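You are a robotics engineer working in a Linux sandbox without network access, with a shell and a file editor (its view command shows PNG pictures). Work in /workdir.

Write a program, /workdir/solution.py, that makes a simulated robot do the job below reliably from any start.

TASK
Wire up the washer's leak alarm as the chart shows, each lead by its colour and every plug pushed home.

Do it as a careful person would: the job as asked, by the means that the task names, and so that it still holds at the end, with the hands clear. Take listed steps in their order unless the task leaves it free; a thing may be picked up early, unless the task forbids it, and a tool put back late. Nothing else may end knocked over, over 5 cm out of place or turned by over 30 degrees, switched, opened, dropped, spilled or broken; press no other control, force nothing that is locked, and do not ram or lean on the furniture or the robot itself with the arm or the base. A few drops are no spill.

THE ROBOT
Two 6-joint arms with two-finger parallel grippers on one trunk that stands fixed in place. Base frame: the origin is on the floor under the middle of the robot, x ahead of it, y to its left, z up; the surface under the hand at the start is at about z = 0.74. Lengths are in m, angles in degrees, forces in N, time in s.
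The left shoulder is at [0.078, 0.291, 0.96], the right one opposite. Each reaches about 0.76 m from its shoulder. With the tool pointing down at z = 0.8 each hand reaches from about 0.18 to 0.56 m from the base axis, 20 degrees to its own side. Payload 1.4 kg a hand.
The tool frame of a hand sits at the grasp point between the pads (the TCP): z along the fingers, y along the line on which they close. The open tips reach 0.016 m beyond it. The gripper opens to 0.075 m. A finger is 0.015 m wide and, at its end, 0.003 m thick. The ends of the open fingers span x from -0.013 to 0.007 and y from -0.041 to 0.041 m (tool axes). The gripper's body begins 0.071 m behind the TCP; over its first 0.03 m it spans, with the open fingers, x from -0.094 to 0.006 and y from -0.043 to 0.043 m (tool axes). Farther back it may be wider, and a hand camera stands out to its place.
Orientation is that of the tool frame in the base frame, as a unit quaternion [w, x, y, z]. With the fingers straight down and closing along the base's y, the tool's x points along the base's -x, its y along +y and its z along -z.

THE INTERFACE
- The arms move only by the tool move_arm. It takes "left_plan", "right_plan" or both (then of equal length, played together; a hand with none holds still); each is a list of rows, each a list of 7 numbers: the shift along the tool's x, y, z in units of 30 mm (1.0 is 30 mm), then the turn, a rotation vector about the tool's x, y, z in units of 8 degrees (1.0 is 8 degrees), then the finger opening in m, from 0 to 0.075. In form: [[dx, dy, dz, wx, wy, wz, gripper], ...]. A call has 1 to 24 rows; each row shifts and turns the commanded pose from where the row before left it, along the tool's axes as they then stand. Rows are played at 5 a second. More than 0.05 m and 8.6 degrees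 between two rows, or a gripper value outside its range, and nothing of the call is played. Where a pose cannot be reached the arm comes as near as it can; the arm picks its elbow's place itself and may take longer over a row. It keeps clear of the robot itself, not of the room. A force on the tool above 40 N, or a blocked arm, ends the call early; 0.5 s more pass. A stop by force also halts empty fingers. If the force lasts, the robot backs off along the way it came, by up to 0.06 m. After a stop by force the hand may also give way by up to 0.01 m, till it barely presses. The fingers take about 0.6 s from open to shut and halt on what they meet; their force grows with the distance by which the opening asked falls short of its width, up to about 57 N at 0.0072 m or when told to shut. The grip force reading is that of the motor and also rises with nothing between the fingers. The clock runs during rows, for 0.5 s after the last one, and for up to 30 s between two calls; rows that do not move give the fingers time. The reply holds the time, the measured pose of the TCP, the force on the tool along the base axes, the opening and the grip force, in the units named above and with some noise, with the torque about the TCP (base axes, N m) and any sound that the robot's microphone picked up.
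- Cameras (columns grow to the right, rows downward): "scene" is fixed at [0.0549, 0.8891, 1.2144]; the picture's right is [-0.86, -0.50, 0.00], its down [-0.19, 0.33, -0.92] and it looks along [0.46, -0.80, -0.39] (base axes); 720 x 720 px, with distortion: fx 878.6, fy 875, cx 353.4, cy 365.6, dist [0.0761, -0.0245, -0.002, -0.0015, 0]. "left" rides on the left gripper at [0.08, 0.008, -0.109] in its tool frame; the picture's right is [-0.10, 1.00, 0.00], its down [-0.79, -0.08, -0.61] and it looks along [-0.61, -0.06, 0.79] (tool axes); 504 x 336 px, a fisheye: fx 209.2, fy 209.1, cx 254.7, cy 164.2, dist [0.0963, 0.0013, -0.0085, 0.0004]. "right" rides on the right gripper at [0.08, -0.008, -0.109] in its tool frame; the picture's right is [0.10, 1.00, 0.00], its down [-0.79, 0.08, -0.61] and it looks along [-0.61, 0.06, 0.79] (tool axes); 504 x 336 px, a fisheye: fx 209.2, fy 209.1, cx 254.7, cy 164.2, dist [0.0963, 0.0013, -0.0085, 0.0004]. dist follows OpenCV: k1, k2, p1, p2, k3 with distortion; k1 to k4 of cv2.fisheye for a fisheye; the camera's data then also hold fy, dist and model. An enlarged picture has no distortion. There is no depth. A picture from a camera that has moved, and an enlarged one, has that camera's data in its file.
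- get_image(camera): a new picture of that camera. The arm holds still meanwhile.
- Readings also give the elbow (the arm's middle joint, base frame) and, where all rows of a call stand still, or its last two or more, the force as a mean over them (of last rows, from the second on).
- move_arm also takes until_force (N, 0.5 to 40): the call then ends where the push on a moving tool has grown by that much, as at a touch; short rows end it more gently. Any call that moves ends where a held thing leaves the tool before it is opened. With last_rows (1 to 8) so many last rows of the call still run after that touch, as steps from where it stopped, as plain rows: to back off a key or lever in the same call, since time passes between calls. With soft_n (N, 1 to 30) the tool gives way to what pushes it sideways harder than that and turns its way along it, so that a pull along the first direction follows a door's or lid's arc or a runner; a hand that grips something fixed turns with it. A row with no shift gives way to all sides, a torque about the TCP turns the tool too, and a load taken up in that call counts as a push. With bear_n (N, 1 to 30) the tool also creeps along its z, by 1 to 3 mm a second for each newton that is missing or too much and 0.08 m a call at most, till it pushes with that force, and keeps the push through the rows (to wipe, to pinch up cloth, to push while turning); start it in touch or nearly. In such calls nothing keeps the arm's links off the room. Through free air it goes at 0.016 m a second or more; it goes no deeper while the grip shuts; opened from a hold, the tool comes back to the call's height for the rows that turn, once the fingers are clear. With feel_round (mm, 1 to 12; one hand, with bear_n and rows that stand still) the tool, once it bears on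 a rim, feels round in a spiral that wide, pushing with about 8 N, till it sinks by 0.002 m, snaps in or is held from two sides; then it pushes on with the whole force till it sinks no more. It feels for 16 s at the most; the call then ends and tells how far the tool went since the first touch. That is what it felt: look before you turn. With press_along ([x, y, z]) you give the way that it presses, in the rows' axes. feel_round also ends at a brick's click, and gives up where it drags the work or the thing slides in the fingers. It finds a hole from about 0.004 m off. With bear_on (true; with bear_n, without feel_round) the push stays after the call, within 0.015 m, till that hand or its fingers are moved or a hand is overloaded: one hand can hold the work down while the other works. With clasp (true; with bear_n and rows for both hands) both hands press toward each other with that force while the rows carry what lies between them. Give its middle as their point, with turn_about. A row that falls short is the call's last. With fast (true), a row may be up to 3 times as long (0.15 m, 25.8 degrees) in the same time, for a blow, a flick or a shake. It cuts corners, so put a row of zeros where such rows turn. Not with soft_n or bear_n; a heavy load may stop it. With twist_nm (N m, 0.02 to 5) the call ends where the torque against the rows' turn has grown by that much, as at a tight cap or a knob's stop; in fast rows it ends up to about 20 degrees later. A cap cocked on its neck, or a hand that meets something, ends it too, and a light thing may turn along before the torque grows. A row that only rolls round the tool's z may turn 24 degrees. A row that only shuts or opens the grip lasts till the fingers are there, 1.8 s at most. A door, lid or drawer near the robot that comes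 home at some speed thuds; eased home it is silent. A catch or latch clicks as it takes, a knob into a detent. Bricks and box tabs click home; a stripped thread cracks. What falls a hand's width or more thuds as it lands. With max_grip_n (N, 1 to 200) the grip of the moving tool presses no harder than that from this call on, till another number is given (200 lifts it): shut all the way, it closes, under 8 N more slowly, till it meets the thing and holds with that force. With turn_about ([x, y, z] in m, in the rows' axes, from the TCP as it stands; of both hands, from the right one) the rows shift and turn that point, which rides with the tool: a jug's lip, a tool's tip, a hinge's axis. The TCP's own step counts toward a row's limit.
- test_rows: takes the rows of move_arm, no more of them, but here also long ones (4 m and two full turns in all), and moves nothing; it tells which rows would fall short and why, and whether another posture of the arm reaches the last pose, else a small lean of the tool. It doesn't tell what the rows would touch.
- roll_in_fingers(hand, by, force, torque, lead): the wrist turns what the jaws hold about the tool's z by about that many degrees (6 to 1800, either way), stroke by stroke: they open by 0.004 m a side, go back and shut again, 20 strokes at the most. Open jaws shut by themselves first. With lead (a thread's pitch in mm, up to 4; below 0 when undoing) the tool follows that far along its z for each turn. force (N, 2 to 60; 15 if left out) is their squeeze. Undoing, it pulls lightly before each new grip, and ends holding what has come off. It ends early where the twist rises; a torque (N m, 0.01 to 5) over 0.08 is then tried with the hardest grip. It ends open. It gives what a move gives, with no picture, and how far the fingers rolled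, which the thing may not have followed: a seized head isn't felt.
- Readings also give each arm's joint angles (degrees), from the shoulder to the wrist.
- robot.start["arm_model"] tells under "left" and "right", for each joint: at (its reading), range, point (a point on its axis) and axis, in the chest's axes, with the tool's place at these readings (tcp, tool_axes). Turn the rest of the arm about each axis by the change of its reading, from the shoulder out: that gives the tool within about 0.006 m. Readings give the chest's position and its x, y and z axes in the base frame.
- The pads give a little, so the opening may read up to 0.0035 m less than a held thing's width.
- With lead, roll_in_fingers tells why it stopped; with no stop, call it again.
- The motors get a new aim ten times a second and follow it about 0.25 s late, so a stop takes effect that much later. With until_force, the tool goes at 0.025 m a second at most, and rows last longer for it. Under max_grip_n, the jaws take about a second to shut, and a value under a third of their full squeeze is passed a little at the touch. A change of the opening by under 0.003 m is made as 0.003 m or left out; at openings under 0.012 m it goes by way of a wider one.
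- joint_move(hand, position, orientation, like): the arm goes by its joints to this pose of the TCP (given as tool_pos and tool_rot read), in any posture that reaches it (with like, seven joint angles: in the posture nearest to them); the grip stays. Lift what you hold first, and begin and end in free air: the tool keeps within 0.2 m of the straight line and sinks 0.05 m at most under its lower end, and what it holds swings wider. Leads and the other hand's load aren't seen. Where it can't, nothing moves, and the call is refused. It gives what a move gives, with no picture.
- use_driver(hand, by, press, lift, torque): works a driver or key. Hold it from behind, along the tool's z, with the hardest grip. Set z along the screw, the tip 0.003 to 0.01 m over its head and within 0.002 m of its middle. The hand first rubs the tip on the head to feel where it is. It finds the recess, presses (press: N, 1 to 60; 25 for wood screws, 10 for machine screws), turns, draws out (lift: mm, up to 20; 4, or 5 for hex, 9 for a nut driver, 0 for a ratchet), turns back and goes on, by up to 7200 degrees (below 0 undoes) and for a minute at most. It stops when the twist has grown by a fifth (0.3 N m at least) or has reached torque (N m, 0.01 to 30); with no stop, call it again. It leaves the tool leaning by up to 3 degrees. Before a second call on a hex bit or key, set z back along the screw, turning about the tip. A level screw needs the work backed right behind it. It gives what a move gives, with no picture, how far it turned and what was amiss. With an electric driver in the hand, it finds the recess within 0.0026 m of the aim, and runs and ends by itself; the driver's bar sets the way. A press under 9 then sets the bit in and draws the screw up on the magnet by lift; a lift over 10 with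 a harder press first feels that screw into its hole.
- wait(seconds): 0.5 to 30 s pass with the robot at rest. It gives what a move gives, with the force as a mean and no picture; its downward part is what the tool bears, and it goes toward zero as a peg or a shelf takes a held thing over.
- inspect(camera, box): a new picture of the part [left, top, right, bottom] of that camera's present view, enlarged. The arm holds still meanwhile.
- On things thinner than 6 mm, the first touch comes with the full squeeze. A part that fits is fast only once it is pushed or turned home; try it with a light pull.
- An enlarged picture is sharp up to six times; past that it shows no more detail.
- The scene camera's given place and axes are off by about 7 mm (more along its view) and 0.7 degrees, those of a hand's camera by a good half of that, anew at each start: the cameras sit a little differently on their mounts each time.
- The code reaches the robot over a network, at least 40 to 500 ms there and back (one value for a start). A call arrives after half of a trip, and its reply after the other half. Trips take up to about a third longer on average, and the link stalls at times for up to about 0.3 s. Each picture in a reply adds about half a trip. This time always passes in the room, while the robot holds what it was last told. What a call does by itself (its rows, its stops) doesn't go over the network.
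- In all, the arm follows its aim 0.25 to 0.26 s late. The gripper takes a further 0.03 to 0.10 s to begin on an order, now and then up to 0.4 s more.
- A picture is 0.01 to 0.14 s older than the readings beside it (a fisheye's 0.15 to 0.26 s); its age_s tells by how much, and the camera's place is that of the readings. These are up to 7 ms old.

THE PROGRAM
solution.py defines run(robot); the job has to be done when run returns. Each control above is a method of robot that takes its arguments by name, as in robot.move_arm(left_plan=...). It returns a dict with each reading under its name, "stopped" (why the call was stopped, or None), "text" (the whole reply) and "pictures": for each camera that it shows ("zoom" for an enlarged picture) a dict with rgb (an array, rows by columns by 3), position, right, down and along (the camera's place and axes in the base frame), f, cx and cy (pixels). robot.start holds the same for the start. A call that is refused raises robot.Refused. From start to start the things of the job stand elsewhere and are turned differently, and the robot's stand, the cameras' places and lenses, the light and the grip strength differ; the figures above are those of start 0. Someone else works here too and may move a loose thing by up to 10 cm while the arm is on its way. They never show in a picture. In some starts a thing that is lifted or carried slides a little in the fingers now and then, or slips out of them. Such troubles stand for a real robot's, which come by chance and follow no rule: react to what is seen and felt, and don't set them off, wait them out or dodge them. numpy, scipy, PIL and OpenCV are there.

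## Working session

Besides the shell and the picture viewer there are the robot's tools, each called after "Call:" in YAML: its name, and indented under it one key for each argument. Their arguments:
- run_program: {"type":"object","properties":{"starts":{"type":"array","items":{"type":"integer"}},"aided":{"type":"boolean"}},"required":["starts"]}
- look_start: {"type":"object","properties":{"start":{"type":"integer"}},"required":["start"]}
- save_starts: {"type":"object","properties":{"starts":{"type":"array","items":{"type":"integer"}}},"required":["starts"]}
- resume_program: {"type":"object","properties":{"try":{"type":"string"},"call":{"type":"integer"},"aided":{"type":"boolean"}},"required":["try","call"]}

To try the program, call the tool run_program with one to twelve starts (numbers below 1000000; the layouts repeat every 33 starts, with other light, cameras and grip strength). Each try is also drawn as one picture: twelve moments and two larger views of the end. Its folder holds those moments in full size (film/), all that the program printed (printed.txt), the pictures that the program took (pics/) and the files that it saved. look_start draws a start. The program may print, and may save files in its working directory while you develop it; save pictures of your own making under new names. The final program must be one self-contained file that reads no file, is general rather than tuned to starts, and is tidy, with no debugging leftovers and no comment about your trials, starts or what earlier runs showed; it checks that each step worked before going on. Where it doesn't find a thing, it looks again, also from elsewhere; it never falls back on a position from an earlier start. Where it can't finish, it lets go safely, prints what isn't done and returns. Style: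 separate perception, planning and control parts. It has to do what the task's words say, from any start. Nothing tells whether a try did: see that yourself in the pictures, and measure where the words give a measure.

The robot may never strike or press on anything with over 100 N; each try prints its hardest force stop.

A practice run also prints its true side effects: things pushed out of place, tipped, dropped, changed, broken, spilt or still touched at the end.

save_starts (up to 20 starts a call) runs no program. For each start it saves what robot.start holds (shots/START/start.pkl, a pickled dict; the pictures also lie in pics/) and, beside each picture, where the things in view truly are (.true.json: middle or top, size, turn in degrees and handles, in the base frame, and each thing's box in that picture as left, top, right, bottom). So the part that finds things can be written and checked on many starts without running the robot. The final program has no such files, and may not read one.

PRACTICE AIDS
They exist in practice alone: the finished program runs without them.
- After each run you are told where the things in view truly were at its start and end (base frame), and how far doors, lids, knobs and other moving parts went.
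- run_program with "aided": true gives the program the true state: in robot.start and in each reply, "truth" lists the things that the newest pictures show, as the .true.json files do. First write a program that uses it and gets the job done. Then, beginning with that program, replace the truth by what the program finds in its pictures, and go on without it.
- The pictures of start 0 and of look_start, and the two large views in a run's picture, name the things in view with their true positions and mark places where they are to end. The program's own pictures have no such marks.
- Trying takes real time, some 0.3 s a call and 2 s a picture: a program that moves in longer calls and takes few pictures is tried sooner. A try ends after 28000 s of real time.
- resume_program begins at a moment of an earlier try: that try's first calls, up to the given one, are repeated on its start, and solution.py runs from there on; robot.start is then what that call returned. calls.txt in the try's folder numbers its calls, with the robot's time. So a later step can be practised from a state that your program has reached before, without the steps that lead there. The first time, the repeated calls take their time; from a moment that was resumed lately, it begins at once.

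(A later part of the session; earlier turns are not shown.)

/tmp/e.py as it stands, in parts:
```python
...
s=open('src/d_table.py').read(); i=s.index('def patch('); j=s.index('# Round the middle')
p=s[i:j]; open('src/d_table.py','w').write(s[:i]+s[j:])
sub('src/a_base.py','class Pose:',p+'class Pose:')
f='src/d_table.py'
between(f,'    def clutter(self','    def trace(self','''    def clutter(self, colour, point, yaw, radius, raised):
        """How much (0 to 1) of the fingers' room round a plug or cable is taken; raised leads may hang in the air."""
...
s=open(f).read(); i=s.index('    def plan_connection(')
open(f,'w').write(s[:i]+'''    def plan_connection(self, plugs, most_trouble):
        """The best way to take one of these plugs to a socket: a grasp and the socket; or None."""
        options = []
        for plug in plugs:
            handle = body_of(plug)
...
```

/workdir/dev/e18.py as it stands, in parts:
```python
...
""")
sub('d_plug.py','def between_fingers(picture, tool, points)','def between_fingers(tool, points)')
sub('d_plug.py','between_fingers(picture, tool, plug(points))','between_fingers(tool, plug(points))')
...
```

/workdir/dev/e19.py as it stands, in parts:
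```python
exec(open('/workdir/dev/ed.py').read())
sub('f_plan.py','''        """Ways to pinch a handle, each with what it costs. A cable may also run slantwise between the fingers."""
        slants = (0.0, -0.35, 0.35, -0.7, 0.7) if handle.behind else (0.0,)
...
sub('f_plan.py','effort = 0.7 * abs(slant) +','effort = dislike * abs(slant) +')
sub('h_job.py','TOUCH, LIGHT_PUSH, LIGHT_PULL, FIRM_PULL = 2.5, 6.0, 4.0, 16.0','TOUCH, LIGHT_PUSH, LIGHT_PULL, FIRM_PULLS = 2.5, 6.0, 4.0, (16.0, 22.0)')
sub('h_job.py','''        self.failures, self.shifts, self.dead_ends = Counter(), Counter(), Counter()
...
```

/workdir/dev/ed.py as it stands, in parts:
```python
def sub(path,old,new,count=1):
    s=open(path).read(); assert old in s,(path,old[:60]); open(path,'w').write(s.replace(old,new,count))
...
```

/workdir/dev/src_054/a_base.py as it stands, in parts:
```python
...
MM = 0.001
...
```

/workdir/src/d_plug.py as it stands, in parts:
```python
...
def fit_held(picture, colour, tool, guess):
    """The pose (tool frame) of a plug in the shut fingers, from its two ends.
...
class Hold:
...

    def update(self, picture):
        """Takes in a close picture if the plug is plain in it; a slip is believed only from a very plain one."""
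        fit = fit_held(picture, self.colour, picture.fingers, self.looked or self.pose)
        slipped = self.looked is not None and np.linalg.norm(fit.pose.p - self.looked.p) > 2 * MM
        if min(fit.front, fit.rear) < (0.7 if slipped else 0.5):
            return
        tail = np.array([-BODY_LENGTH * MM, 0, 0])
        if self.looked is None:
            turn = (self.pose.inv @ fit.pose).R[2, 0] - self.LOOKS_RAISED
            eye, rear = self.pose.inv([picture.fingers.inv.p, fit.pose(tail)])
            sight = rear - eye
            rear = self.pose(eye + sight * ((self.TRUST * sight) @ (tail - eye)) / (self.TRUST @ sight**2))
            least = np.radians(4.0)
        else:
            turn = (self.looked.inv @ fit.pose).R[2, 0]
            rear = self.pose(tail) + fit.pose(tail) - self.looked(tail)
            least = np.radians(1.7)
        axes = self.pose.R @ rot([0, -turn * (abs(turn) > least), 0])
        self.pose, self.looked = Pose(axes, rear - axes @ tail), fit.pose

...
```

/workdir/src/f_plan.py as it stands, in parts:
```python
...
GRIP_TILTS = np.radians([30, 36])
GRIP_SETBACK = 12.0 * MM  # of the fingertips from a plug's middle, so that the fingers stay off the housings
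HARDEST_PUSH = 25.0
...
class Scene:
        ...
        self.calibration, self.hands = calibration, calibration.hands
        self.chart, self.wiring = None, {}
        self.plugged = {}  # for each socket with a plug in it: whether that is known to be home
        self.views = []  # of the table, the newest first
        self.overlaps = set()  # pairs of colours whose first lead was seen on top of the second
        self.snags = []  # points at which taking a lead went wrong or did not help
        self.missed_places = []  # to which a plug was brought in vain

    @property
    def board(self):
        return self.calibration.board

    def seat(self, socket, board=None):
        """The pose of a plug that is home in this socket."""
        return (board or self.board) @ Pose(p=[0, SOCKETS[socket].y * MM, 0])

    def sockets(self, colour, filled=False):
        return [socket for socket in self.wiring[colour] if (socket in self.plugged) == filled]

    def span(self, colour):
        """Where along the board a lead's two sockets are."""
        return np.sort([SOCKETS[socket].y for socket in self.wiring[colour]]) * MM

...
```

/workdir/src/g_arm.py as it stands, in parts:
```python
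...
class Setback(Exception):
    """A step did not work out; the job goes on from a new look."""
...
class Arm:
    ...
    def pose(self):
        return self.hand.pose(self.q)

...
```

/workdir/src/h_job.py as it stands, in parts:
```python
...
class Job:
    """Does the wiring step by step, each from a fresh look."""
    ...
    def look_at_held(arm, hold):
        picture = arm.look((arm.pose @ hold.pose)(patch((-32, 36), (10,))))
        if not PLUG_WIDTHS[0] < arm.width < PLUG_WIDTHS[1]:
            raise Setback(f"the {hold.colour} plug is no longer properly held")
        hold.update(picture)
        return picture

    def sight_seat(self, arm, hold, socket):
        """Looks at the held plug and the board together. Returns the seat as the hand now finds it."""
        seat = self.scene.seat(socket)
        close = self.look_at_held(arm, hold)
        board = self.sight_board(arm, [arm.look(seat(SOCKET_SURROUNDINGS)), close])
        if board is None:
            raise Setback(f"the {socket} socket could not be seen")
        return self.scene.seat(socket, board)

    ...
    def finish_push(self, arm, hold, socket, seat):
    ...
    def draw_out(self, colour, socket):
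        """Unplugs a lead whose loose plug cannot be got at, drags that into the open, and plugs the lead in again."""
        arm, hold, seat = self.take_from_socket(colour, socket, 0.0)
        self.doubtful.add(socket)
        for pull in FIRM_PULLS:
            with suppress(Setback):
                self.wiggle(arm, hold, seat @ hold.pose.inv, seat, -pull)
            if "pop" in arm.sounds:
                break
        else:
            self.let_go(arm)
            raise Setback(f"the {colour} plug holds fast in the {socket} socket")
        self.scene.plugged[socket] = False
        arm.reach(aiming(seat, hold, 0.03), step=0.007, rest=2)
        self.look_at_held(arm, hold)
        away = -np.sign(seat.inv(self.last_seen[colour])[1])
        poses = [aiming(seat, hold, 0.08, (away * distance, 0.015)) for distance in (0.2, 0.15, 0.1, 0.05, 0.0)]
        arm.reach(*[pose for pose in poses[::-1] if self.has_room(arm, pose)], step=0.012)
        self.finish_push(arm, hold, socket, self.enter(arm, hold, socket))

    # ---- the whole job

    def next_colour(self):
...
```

```bash
cd /workdir && grep -E "^\[(35[2-9]|36[0-9]|37[0-2]) " runs/052_start1005/log.txt | grep -v "settle" | cut -c1-230 | sed -E 's/ +/ /g'; grep -c "did not get where" runs/05[235]*/log.txt | awk -F: '{s+=$2} END {print s, "snags in", NR, "runs"}'
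cat > dev/e20.py <<'E'
exec(open('/workdir/dev/ed.py').read())
sub('d_plug.py','''        """Takes in a close picture if the plug is plain in it; a slip is believed only from a very plain one."""
        fit = fit_held(picture, self.colour, picture.fingers, self.looked or self.pose)
        slipped = self.looked is not None and np.linalg.norm(fit.pose.p - self.looked.p) > 2 * MM
        if min(fit.front, fit.rear) < (0.7 if slipped else 0.5):
            return
''','''        """Takes in a close picture if the plug is plain in it; a slip is believed only from a very plain one."""
        fit = fit_held(picture, self.colour, picture.fingers, self.looked or self.pose)
        slipped = self.looked is not None and np.linalg.norm(fit.pose.p - self.looked.p) > 2 * MM
        faint = self.looked is not None and fit.seen < 0.55  # as a black plug is before a black housing
        if faint or min(fit.front, fit.rear) < (0.7 if slipped else 0.5):
            return
''')
sub('d_plug.py','''    def update(self, picture):
        """Takes in a close''','''    @property
    def tilt(self):
        """How far the fingers lean when the plug is level."""
        return np.arctan2(self.pose.R[2, 0], -self.pose.R[0, 0])

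    def update(self, picture):
        """Takes in a close''')
sub('f_plan.py','''GRIP_SETBACK =''','''HELD_TILTS = np.radians([10, 50])  # beyond these, the hand would meet the board or the table at a socket
GRIP_SETBACK =''')
sub('h_job.py','''        hold.update(picture)
''','''        hold.update(picture)
        if not HELD_TILTS[0] < hold.tilt < HELD_TILTS[1]:
            raise Setback(f"the {hold.colour} plug has turned in the fingers")
''')
sub('h_job.py','''        self.look_at_held(arm, hold)
        away =''','''        away =''')
sub('h_job.py','''step=0.012)
        self.finish_push(arm, hold, socket, self.enter''','''step=0.012)
        self.look_at_held(arm, hold)
        if hold.looked is None:
            raise Setback(f"the {colour} plug does not sit well in the fingers")
        self.finish_push(arm, hold, socket, self.enter''')
E
(cd src && python ../dev/e20.py); cat > dev/x_black.py <<'E'
_sc=Job.study_chart
def _sc2(s):
    _sc(s); s.scene.wiring={'black':s.scene.wiring['black']}
Job.study_chart=_sc2
Job.look_round=lambda s:None
MOST_STEPS=8
E
dev/build.sh dev/hook.py dev/x_black.py
```

```text
[353 p131] survey [ 0.38 -0.31] bla 0.467,-0.214 -36 s0.97 c0.02; yel 0.358,-0.119 8 s1.24 c0.17
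[355 p132] survey [ 0.34 -0.02] yel 0.350,-0.037 8 s1.14 c0.19; yel 0.368,-0.120 8 s1.04 c0.22
[355 p132] shift ===== black right [ 0.417 -0.18 ] yaw -33 tilt 30 behind 0.060 TO [ 0.348 -0.081] yaw -3 plug [ 0.41 -0.09]
[361 p134] touch -2:-0.5/5.8 -6:-0.8/7.1 fwd 0.3
[362 p134] grip w 2.2 z 19.0 F [-1.6, 0.6, 7.0]
[365 p134] PRINT Trying again: the right arm did not get where it was sent
[366 p134] ROBOT move_arm stopped in row 7 (right hand): the force on the tool passed its limit at 40 N (the reading []
[371 p135] survey [ 0.44 -0.32] yel 0.362,-0.118 12 s1.32 c0.10
6 snags in 28 runs
2414 solution.py
```

Call:
run_program:
  starts: [1017,1024,1025,1027,1028,1029,1031,1032]
  aided: true

```text
start 1017: the program ran to its end; ended at 223 s after 118 calls; force stops 0; side effects: none; picture: runs/057_start1017/film.png
truly, at the start (base frame, m): blue lead middle [0.239, 0.154, 0.744]; blue plug middle [0.348, 0.205, 0.747], turned -87.0 degrees; blue plug middle [0.353, 0.114, 0.747], turned -88.0 degrees; red lead middle [0.402, 0.441, 0.743]; red plug middle [0.522, 0.456, 0.747], turned -106.0 degrees; red plug middle [0.497, 0.367, 0.747], turned -106.0 degrees; yellow lead middle [0.289, -0.163, 0.743]; yellow plug middle [0.392, -0.099, 0.747], turned -80.0 degrees; yellow plug middle [0.407, -0.19, 0.747], turned -80.0 degrees; green lead middle [0.267, 0.098, 0.743]; green plug middle [0.373, 0.156, 0.747], turned -83.0 degrees; green plug middle [0.384, 0.065, 0.747], turned -83.0 degrees; black lead middle [0.5, -0.381, 0.743]; black plug middle [0.61, -0.336, 0.747], turned -91.0 degrees; black plug middle [0.609, -0.428, 0.747], turned -91.0 degrees
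truly, at the end (base frame, m): blue lead middle [0.239, 0.154, 0.744]; blue plug middle [0.348, 0.205, 0.747], turned -87.0 degrees; blue plug middle [0.353, 0.114, 0.747], turned -88.0 degrees; red lead middle [0.402, 0.441, 0.743]; red plug middle [0.522, 0.456, 0.747], turned -106.0 degrees; red plug middle [0.497, 0.367, 0.747], turned -106.0 degrees; yellow lead middle [0.289, -0.162, 0.743]; yellow plug middle [0.392, -0.099, 0.747], turned -80.0 degrees; yellow plug middle [0.407, -0.189, 0.747], turned -83.0 degrees; green lead middle [0.267, 0.098, 0.743]; green plug middle [0.373, 0.156, 0.747], turned -83.0 degrees; green plug middle [0.384, 0.065, 0.747], turned -83.0 degrees; black lead middle [0.369, -0.102, 0.769]; black plug middle [0.472, -0.165, 0.778], turned 90.0 degrees; black plug middle [0.472, -0.024, 0.778], turned -89.0 degrees
pushes 16!, 20!, 16!, 20!, home 2 | Trying again: no room for the fingers at the  | All leads are plugged in as the chart shows.

start 1024: the program ran to its end; ended at 264 s after 189 calls; force stops 0; side effects: none; picture: runs/057_start1024/film.png
truly, at the start (base frame, m): blue lead middle [0.256, 0.118, 0.743]; blue plug middle [0.347, 0.198, 0.747], turned -72.0 degrees; blue plug middle [0.377, 0.11, 0.747], turned -72.0 degrees; red lead middle [0.333, 0.414, 0.743]; red plug middle [0.431, 0.485, 0.747], turned -77.0 degrees; red plug middle [0.452, 0.395, 0.747], turned -77.0 degrees; yellow lead middle [0.264, -0.163, 0.743]; yellow plug middle [0.354, -0.083, 0.747], turned -71.0 degrees; yellow plug middle [0.385, -0.17, 0.747], turned -71.0 degrees; green lead middle [0.299, -0.014, 0.743]; green plug middle [0.397, 0.057, 0.747], turned -77.0 degrees; green plug middle [0.418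, -0.033, 0.747], turned -77.0 degrees; black lead middle [0.592, -0.279, 0.747]; black plug middle [0.703, -0.215, 0.747], turned -106.0 degrees; black plug middle [0.679, -0.304, 0.747], turned -106.0 degrees
truly, at the end (base frame, m): blue lead middle [0.256, 0.118, 0.743]; blue plug middle [0.347, 0.198, 0.747], turned -72.0 degrees; blue plug middle [0.377, 0.11, 0.747], turned -72.0 degrees; red lead middle [0.333, 0.414, 0.743]; red plug middle [0.431, 0.485, 0.747], turned -77.0 degrees; red plug middle [0.452, 0.395, 0.747], turned -77.0 degrees; yellow lead middle [0.264, -0.163, 0.743]; yellow plug middle [0.354, -0.083, 0.747], turned -71.0 degrees; yellow plug middle [0.384, -0.168, 0.747], turned -70.0 degrees; green lead middle [0.299, -0.014, 0.743]; green plug middle [0.397, 0.057, 0.747], turned -77.0 degrees; green plug middle [0.418, -0.033, 0.747], turned -77.0 degrees; black lead middle [0.379, -0.128, 0.763]; black plug middle [0.472, -0.024, 0.778], turned -90.0 degrees; black plug middle [0.472, -0.165, 0.778], turned -90.0 degrees
pushes 16!, 20!, 20!, 20!, home 2 | shift black | Trying again: no room for the fingers at the  | shift black | Trying again: no room for the fingers at the  | shift black | shift black | All leads are plugged in as the chart shows.

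start 1025: the program ran to its end; ended at 244 s after 178 calls; force stops 0; side effects: none; picture: runs/057_start1025/film.png
truly, at the start (base frame, m): blue lead middle [0.359, 0.264, 0.743]; blue plug middle [0.473, 0.305, 0.747], turned -93.0 degrees; blue plug middle [0.469, 0.213, 0.747], turned -93.0 degrees; red lead middle [0.498, 0.446, 0.743]; red plug middle [0.565, 0.546, 0.747], turned -56.0 degrees; red plug middle [0.616, 0.47, 0.747], turned -56.0 degrees; yellow lead middle [0.301, -0.067, 0.743]; yellow plug middle [0.418, -0.037, 0.747], turned -98.0 degrees; yellow plug middle [0.406, -0.128, 0.747], turned -98.0 degrees; green lead middle [0.349, 0.103, 0.743]; green plug middle [0.458, 0.154, 0.747], turned -87.0 degrees; green plug middle [0.463, 0.063, 0.747], turned -87.0 degrees; black lead middle [0.393, -0.4, 0.743]; black plug middle [0.464, -0.304, 0.747], turned -59.0 degrees; black plug middle [0.511, -0.383, 0.747], turned -59.0 degrees
truly, at the end (base frame, m): blue lead middle [0.359, 0.264, 0.743]; blue plug middle [0.473, 0.305, 0.747], turned -93.0 degrees; blue plug middle [0.469, 0.213, 0.747], turned -93.0 degrees; red lead middle [0.498, 0.446, 0.743]; red plug middle [0.565, 0.546, 0.747], turned -56.0 degrees; red plug middle [0.616, 0.47, 0.747], turned -56.0 degrees; yellow lead middle [0.301, -0.067, 0.743]; yellow plug middle [0.418, -0.037, 0.747], turned -98.0 degrees; yellow plug middle [0.406, -0.128, 0.747], turned -98.0 degrees; green lead middle [0.349, 0.103, 0.743]; green plug middle [0.458, 0.154, 0.747], turned -87.0 degrees; green plug middle [0.463, 0.063, 0.747], turned -87.0 degrees; black lead middle [0.416, -0.044, 0.761]; black plug middle [0.522, 0.026, 0.778], turned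 -90.0 degrees; black plug middle [0.522, -0.115, 0.778], turned -90.0 degrees
pushes 16!, 20!, 16!, 20!, home 2 | All leads are plugged in as the chart shows.

start 1027: the program ran to its end; ended at 210 s after 123 calls; force stops 0; side effects: none; picture: runs/057_start1027/film.png
truly, at the start (base frame, m): blue lead middle [0.361, 0.125, 0.743]; blue plug middle [0.477, 0.162, 0.747], turned -94.0 degrees; blue plug middle [0.468, 0.07, 0.747], turned -96.0 degrees; red lead middle [0.646, 0.507, 0.743]; red plug middle [0.763, 0.477, 0.747], turned -126.0 degrees; red plug middle [0.709, 0.403, 0.747], turned -126.0 degrees; yellow lead middle [0.276, 0.071, 0.743]; yellow plug middle [0.398, 0.059, 0.747], turned -114.0 degrees; yellow plug middle [0.354, -0.018, 0.747], turned -118.0 degrees; green lead middle [0.366, 0.17, 0.744]; green plug middle [0.483, 0.196, 0.747], turned -97.0 degrees; green plug middle [0.472, 0.114, 0.747], turned -100.0 degrees; black lead middle [0.394, -0.332, 0.743]; black plug middle [0.498, -0.274, 0.747], turned -83.0 degrees; black plug middle [0.508, -0.365, 0.747], turned -83.0 degrees
truly, at the end (base frame, m): blue lead middle [0.361, 0.125, 0.743]; blue plug middle [0.477, 0.162, 0.747], turned -94.0 degrees; blue plug middle [0.468, 0.07, 0.747], turned -96.0 degrees; red lead middle [0.646, 0.507, 0.743]; red plug middle [0.763, 0.477, 0.747], turned -126.0 degrees; red plug middle [0.709, 0.403, 0.747], turned -126.0 degrees; yellow lead middle [0.271, 0.075, 0.743]; yellow plug middle [0.398, 0.059, 0.747], turned -114.0 degrees; yellow plug middle [0.344, -0.01, 0.747], turned -114.0 degrees; green lead middle [0.366, 0.17, 0.744]; green plug middle [0.483, 0.196, 0.747], turned -97.0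 degrees; green plug middle [0.472, 0.114, 0.747], turned -100.0 degrees; black lead middle [0.416, -0.044, 0.761]; black plug middle [0.522, 0.026, 0.778], turned -90.0 degrees; black plug middle [0.522, -0.115, 0.778], turned -90.0 degrees
pushes 13!, 20!, 13!, 20!, home 2 | All leads are plugged in as the chart shows.

start 1028: the program ran to its end; ended at 200 s after 137 calls; force stops 0; side effects: none; picture: runs/057_start1028/film.png
truly, at the start (base frame, m): blue lead middle [0.278, 0.084, 0.746]; blue plug middle [0.377, 0.149, 0.747], turned 133.0 degrees; blue plug middle [0.363, 0.055, 0.747], turned 58.0 degrees; red lead middle [0.559, 0.409, 0.743]; red plug middle [0.658, 0.448, 0.747], turned -77.0 degrees; red plug middle [0.678, 0.358, 0.747], turned -77.0 degrees; yellow lead middle [0.278, -0.131, 0.743]; yellow plug middle [0.35, -0.034, 0.747], turned -59.0 degrees; yellow plug middle [0.398, -0.113, 0.747], turned -59.0 degrees; green lead middle [0.296, 0.155, 0.743]; green plug middle [0.413, 0.199, 0.747], turned -86.0 degrees; green plug middle [0.4, 0.13, 0.747], turned -78.0 degrees; black lead middle [0.424, -0.303, 0.743]; black plug middle [0.543, -0.308, 0.747], turned -115.0 degrees; black plug middle [0.504, -0.391, 0.747], turned -115.0 degrees
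truly, at the end (base frame, m): blue lead middle [0.278, 0.084, 0.746]; blue plug middle [0.377, 0.149, 0.747], turned 133.0 degrees; blue plug middle [0.363, 0.055, 0.747], turned 58.0 degrees; red lead middle [0.559, 0.409, 0.743]; red plug middle [0.658, 0.448, 0.747], turned -77.0 degrees; red plug middle [0.678, 0.358, 0.747], turned -77.0 degrees; yellow lead middle [0.275, -0.124, 0.743]; yellow plug middle [0.35, -0.034, 0.747], turned -63.0 degrees; yellow plug middle [0.397, -0.111, 0.747], turned -68.0 degrees; green lead middle [0.296, 0.155, 0.743]; green plug middle [0.413, 0.199, 0.747], turned -86.0 degrees; green plug middle [0.4, 0.13, 0.747], turned -78.0 degrees; black lead middle [0.37, -0.05, 0.771]; black plug middle [0.471, -0.115, 0.779], turned 89.0 degrees; black plug middle [0.472, 0.026, 0.778], turned -89.0 degrees
pushes 16!, 20!, 16!, 20!, home 2 | shift black | All leads are plugged in as the chart shows.

start 1029: the program ran to its end; ended at 182 s after 126 calls; force stops 0; side effects: none; picture: runs/057_start1029/film.png
truly, at the start (base frame, m): blue lead middle [0.309, 0.155, 0.743]; blue plug middle [0.416, 0.212, 0.747], turned -84.0 degrees; blue plug middle [0.425, 0.121, 0.747], turned -84.0 degrees; red lead middle [0.506, 0.478, 0.743]; red plug middle [0.626, 0.483, 0.747], turned -110.0 degrees; red plug middle [0.595, 0.396, 0.747], turned -110.0 degrees; yellow lead middle [0.242, -0.04, 0.744]; yellow plug middle [0.347, 0.018, 0.747], turned -84.0 degrees; yellow plug middle [0.359, -0.074, 0.747], turned -84.0 degrees; green lead middle [0.312, 0.018, 0.743]; green plug middle [0.419, 0.075, 0.747], turned -85.0 degrees; green plug middle [0.428, -0.017, 0.747], turned -85.0 degrees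; black lead middle [0.539, -0.333, 0.743]; black plug middle [0.659, -0.316, 0.747], turned -108.0 degrees; black plug middle [0.631, -0.403, 0.747], turned -108.0 degrees
truly, at the end (base frame, m): blue lead middle [0.309, 0.155, 0.743]; blue plug middle [0.416, 0.212, 0.747], turned -84.0 degrees; blue plug middle [0.425, 0.121, 0.747], turned -84.0 degrees; red lead middle [0.506, 0.478, 0.743]; red plug middle [0.626, 0.483, 0.747], turned -110.0 degrees; red plug middle [0.595, 0.396, 0.747], turned -110.0 degrees; yellow lead middle [0.239, -0.034, 0.744]; yellow plug middle [0.347, 0.018, 0.747], turned -84.0 degrees; yellow plug middle [0.353, -0.053, 0.747], turned -80.0 degrees; green lead middle [0.312, 0.018, 0.743]; green plug middle [0.419, 0.075, 0.747], turned -85.0 degrees; green plug middle [0.428, -0.017, 0.747], turned -85.0 degrees; black lead middle [0.373, -0.095, 0.772]; black plug middle [0.472, -0.165, 0.778], turned -90.0 degrees; black plug middle [0.472, -0.024, 0.778], turned -90.0 degrees
pushes 16!, 20!, 16!, 20!, home 2 | All leads are plugged in as the chart shows.

start 1031: the program ran to its end; ended at 247 s after 145 calls; force stops 0; side effects: none; picture: runs/057_start1031/film.png
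truly, at the start (base frame, m): blue lead middle [0.277, 0.155, 0.743]; blue plug middle [0.369, 0.233, 0.747], turned -72.0 degrees; blue plug middle [0.398, 0.147, 0.747], turned -72.0 degrees; red lead middle [0.587, 0.464, 0.743]; red plug middle [0.676, 0.521, 0.747], turned -66.0 degrees; red plug middle [0.714, 0.437, 0.747], turned -66.0 degrees; yellow lead middle [0.342, 0.097, 0.747]; yellow plug middle [0.467, 0.115, 0.747], turned -110.0 degrees; yellow plug middle [0.434, 0.028, 0.747], turned -110.0 degrees; green lead middle [0.373, 0.12, 0.743]; green plug middle [0.485, 0.164, 0.747], turned -91.0 degrees; green plug middle [0.484, 0.072, 0.747], turned -91.0 degrees; black lead middle [0.385, -0.254, 0.743]; black plug middle [0.481, -0.185, 0.747], turned -77.0 degrees; black plug middle [0.502, -0.274, 0.747], turned -77.0 degrees
truly, at the end (base frame, m): blue lead middle [0.277, 0.155, 0.743]; blue plug middle [0.369, 0.233, 0.747], turned -72.0 degrees; blue plug middle [0.398, 0.147, 0.747], turned -72.0 degrees; red lead middle [0.587, 0.464, 0.743]; red plug middle [0.676, 0.521, 0.747], turned -66.0 degrees; red plug middle [0.714, 0.437, 0.747], turned -66.0 degrees; yellow lead middle [0.342, 0.097, 0.747]; yellow plug middle [0.467, 0.115, 0.747], turned -110.0 degrees; yellow plug middle [0.435, 0.028, 0.747], turned -110.0 degrees; green lead middle [0.373, 0.12, 0.743]; green plug middle [0.485, 0.164, 0.747], turned -91.0 degrees; green plug middle [0.484, 0.072, 0.747], turned -91.0 degrees; black lead middle [0.416, 0.006, 0.759]; black plug middle [0.522, 0.076, 0.778], turned -90.0 degrees; black plug middle [0.522, -0.065, 0.778], turned -90.0 degrees
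pushes 16!, 20!, 13!, 20!, home 2 | All leads are plugged in as the chart shows.

start 1032: the program ran to its end; ended at 204 s after 131 calls; force stops 0; side effects: none; picture: runs/057_start1032/film.png
truly, at the start (base frame, m): blue lead middle [0.315, 0.247, 0.743]; blue plug middle [0.415, 0.317, 0.747], turned -77.0 degrees; blue plug middle [0.435, 0.227, 0.747], turned -77.0 degrees; red lead middle [0.394, 0.48, 0.743]; red plug middle [0.515, 0.485, 0.747], turned -110.0 degrees; red plug middle [0.483, 0.398, 0.747], turned -110.0 degrees; yellow lead middle [0.358, 0.076, 0.743]; yellow plug middle [0.469, 0.132, 0.747], turned -82.0 degrees; yellow plug middle [0.47, 0.04, 0.747], turned -86.0 degrees; green lead middle [0.364, 0.117, 0.744]; green plug middle [0.474, 0.167, 0.747], turned -87.0 degrees; green plug middle [0.478, 0.075, 0.747], turned -88.0 degrees; black lead middle [0.378, -0.314, 0.743]; black plug middle [0.472, -0.242, 0.747], turned -75.0 degrees; black plug middle [0.495, -0.331, 0.747], turned -75.0 degrees
truly, at the end (base frame, m): blue lead middle [0.315, 0.247, 0.743]; blue plug middle [0.415, 0.317, 0.747], turned -77.0 degrees; blue plug middle [0.435, 0.227, 0.747], turned -77.0 degrees; red lead middle [0.394, 0.48, 0.743]; red plug middle [0.515, 0.485, 0.747], turned -110.0 degrees; red plug middle [0.483, 0.398, 0.747], turned -110.0 degrees; yellow lead middle [0.358, 0.076, 0.743]; yellow plug middle [0.469, 0.132, 0.747], turned -82.0 degrees; yellow plug middle [0.47, 0.04, 0.747], turned -86.0 degrees; green lead middle [0.364, 0.117, 0.744]; green plug middle [0.474, 0.167, 0.747], turned -87.0 degrees; green plug middle [0.478, 0.075, 0.747], turned -88.0 degrees; black lead middle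 [0.416, 0.006, 0.76]; black plug middle [0.522, 0.076, 0.778], turned -90.0 degrees; black plug middle [0.522, -0.065, 0.778], turned -90.0 degrees
pushes 16!, 20!, 13!, 20!, home 2 | All leads are plugged in as the chart shows.
```

```bash
cd /workdir && ls && wc -l src/*.py && cat dev/build.sh && ls runs | tail -20
```

```text
__pycache__
dev
log.txt
pics
runs
shots
solution.py
src
start0
view
   143 src/a_base.py
    74 src/b_model.py
   140 src/c_face.py
   328 src/d_plug.py
   225 src/d_table.py
    74 src/d_wiring.py
   160 src/e_kin.py
   319 src/f_plan.py
   182 src/g_arm.py
   644 src/h_job.py
  2289 total
#!/bin/sh
cd /workdir; cat src/*.py "$@" > solution.py; python -m py_compile solution.py && wc -l solution.py
054_start1029
054_start1030
054_start1031
054_start1032
054_start1033
054_start1034
054_start1035
055_start1024
055_start1026
055_start1027
055_start1035
056_start1024
057_start1017
057_start1024
057_start1025
057_start1027
057_start1028
057_start1029
057_start1031
057_start1032
```

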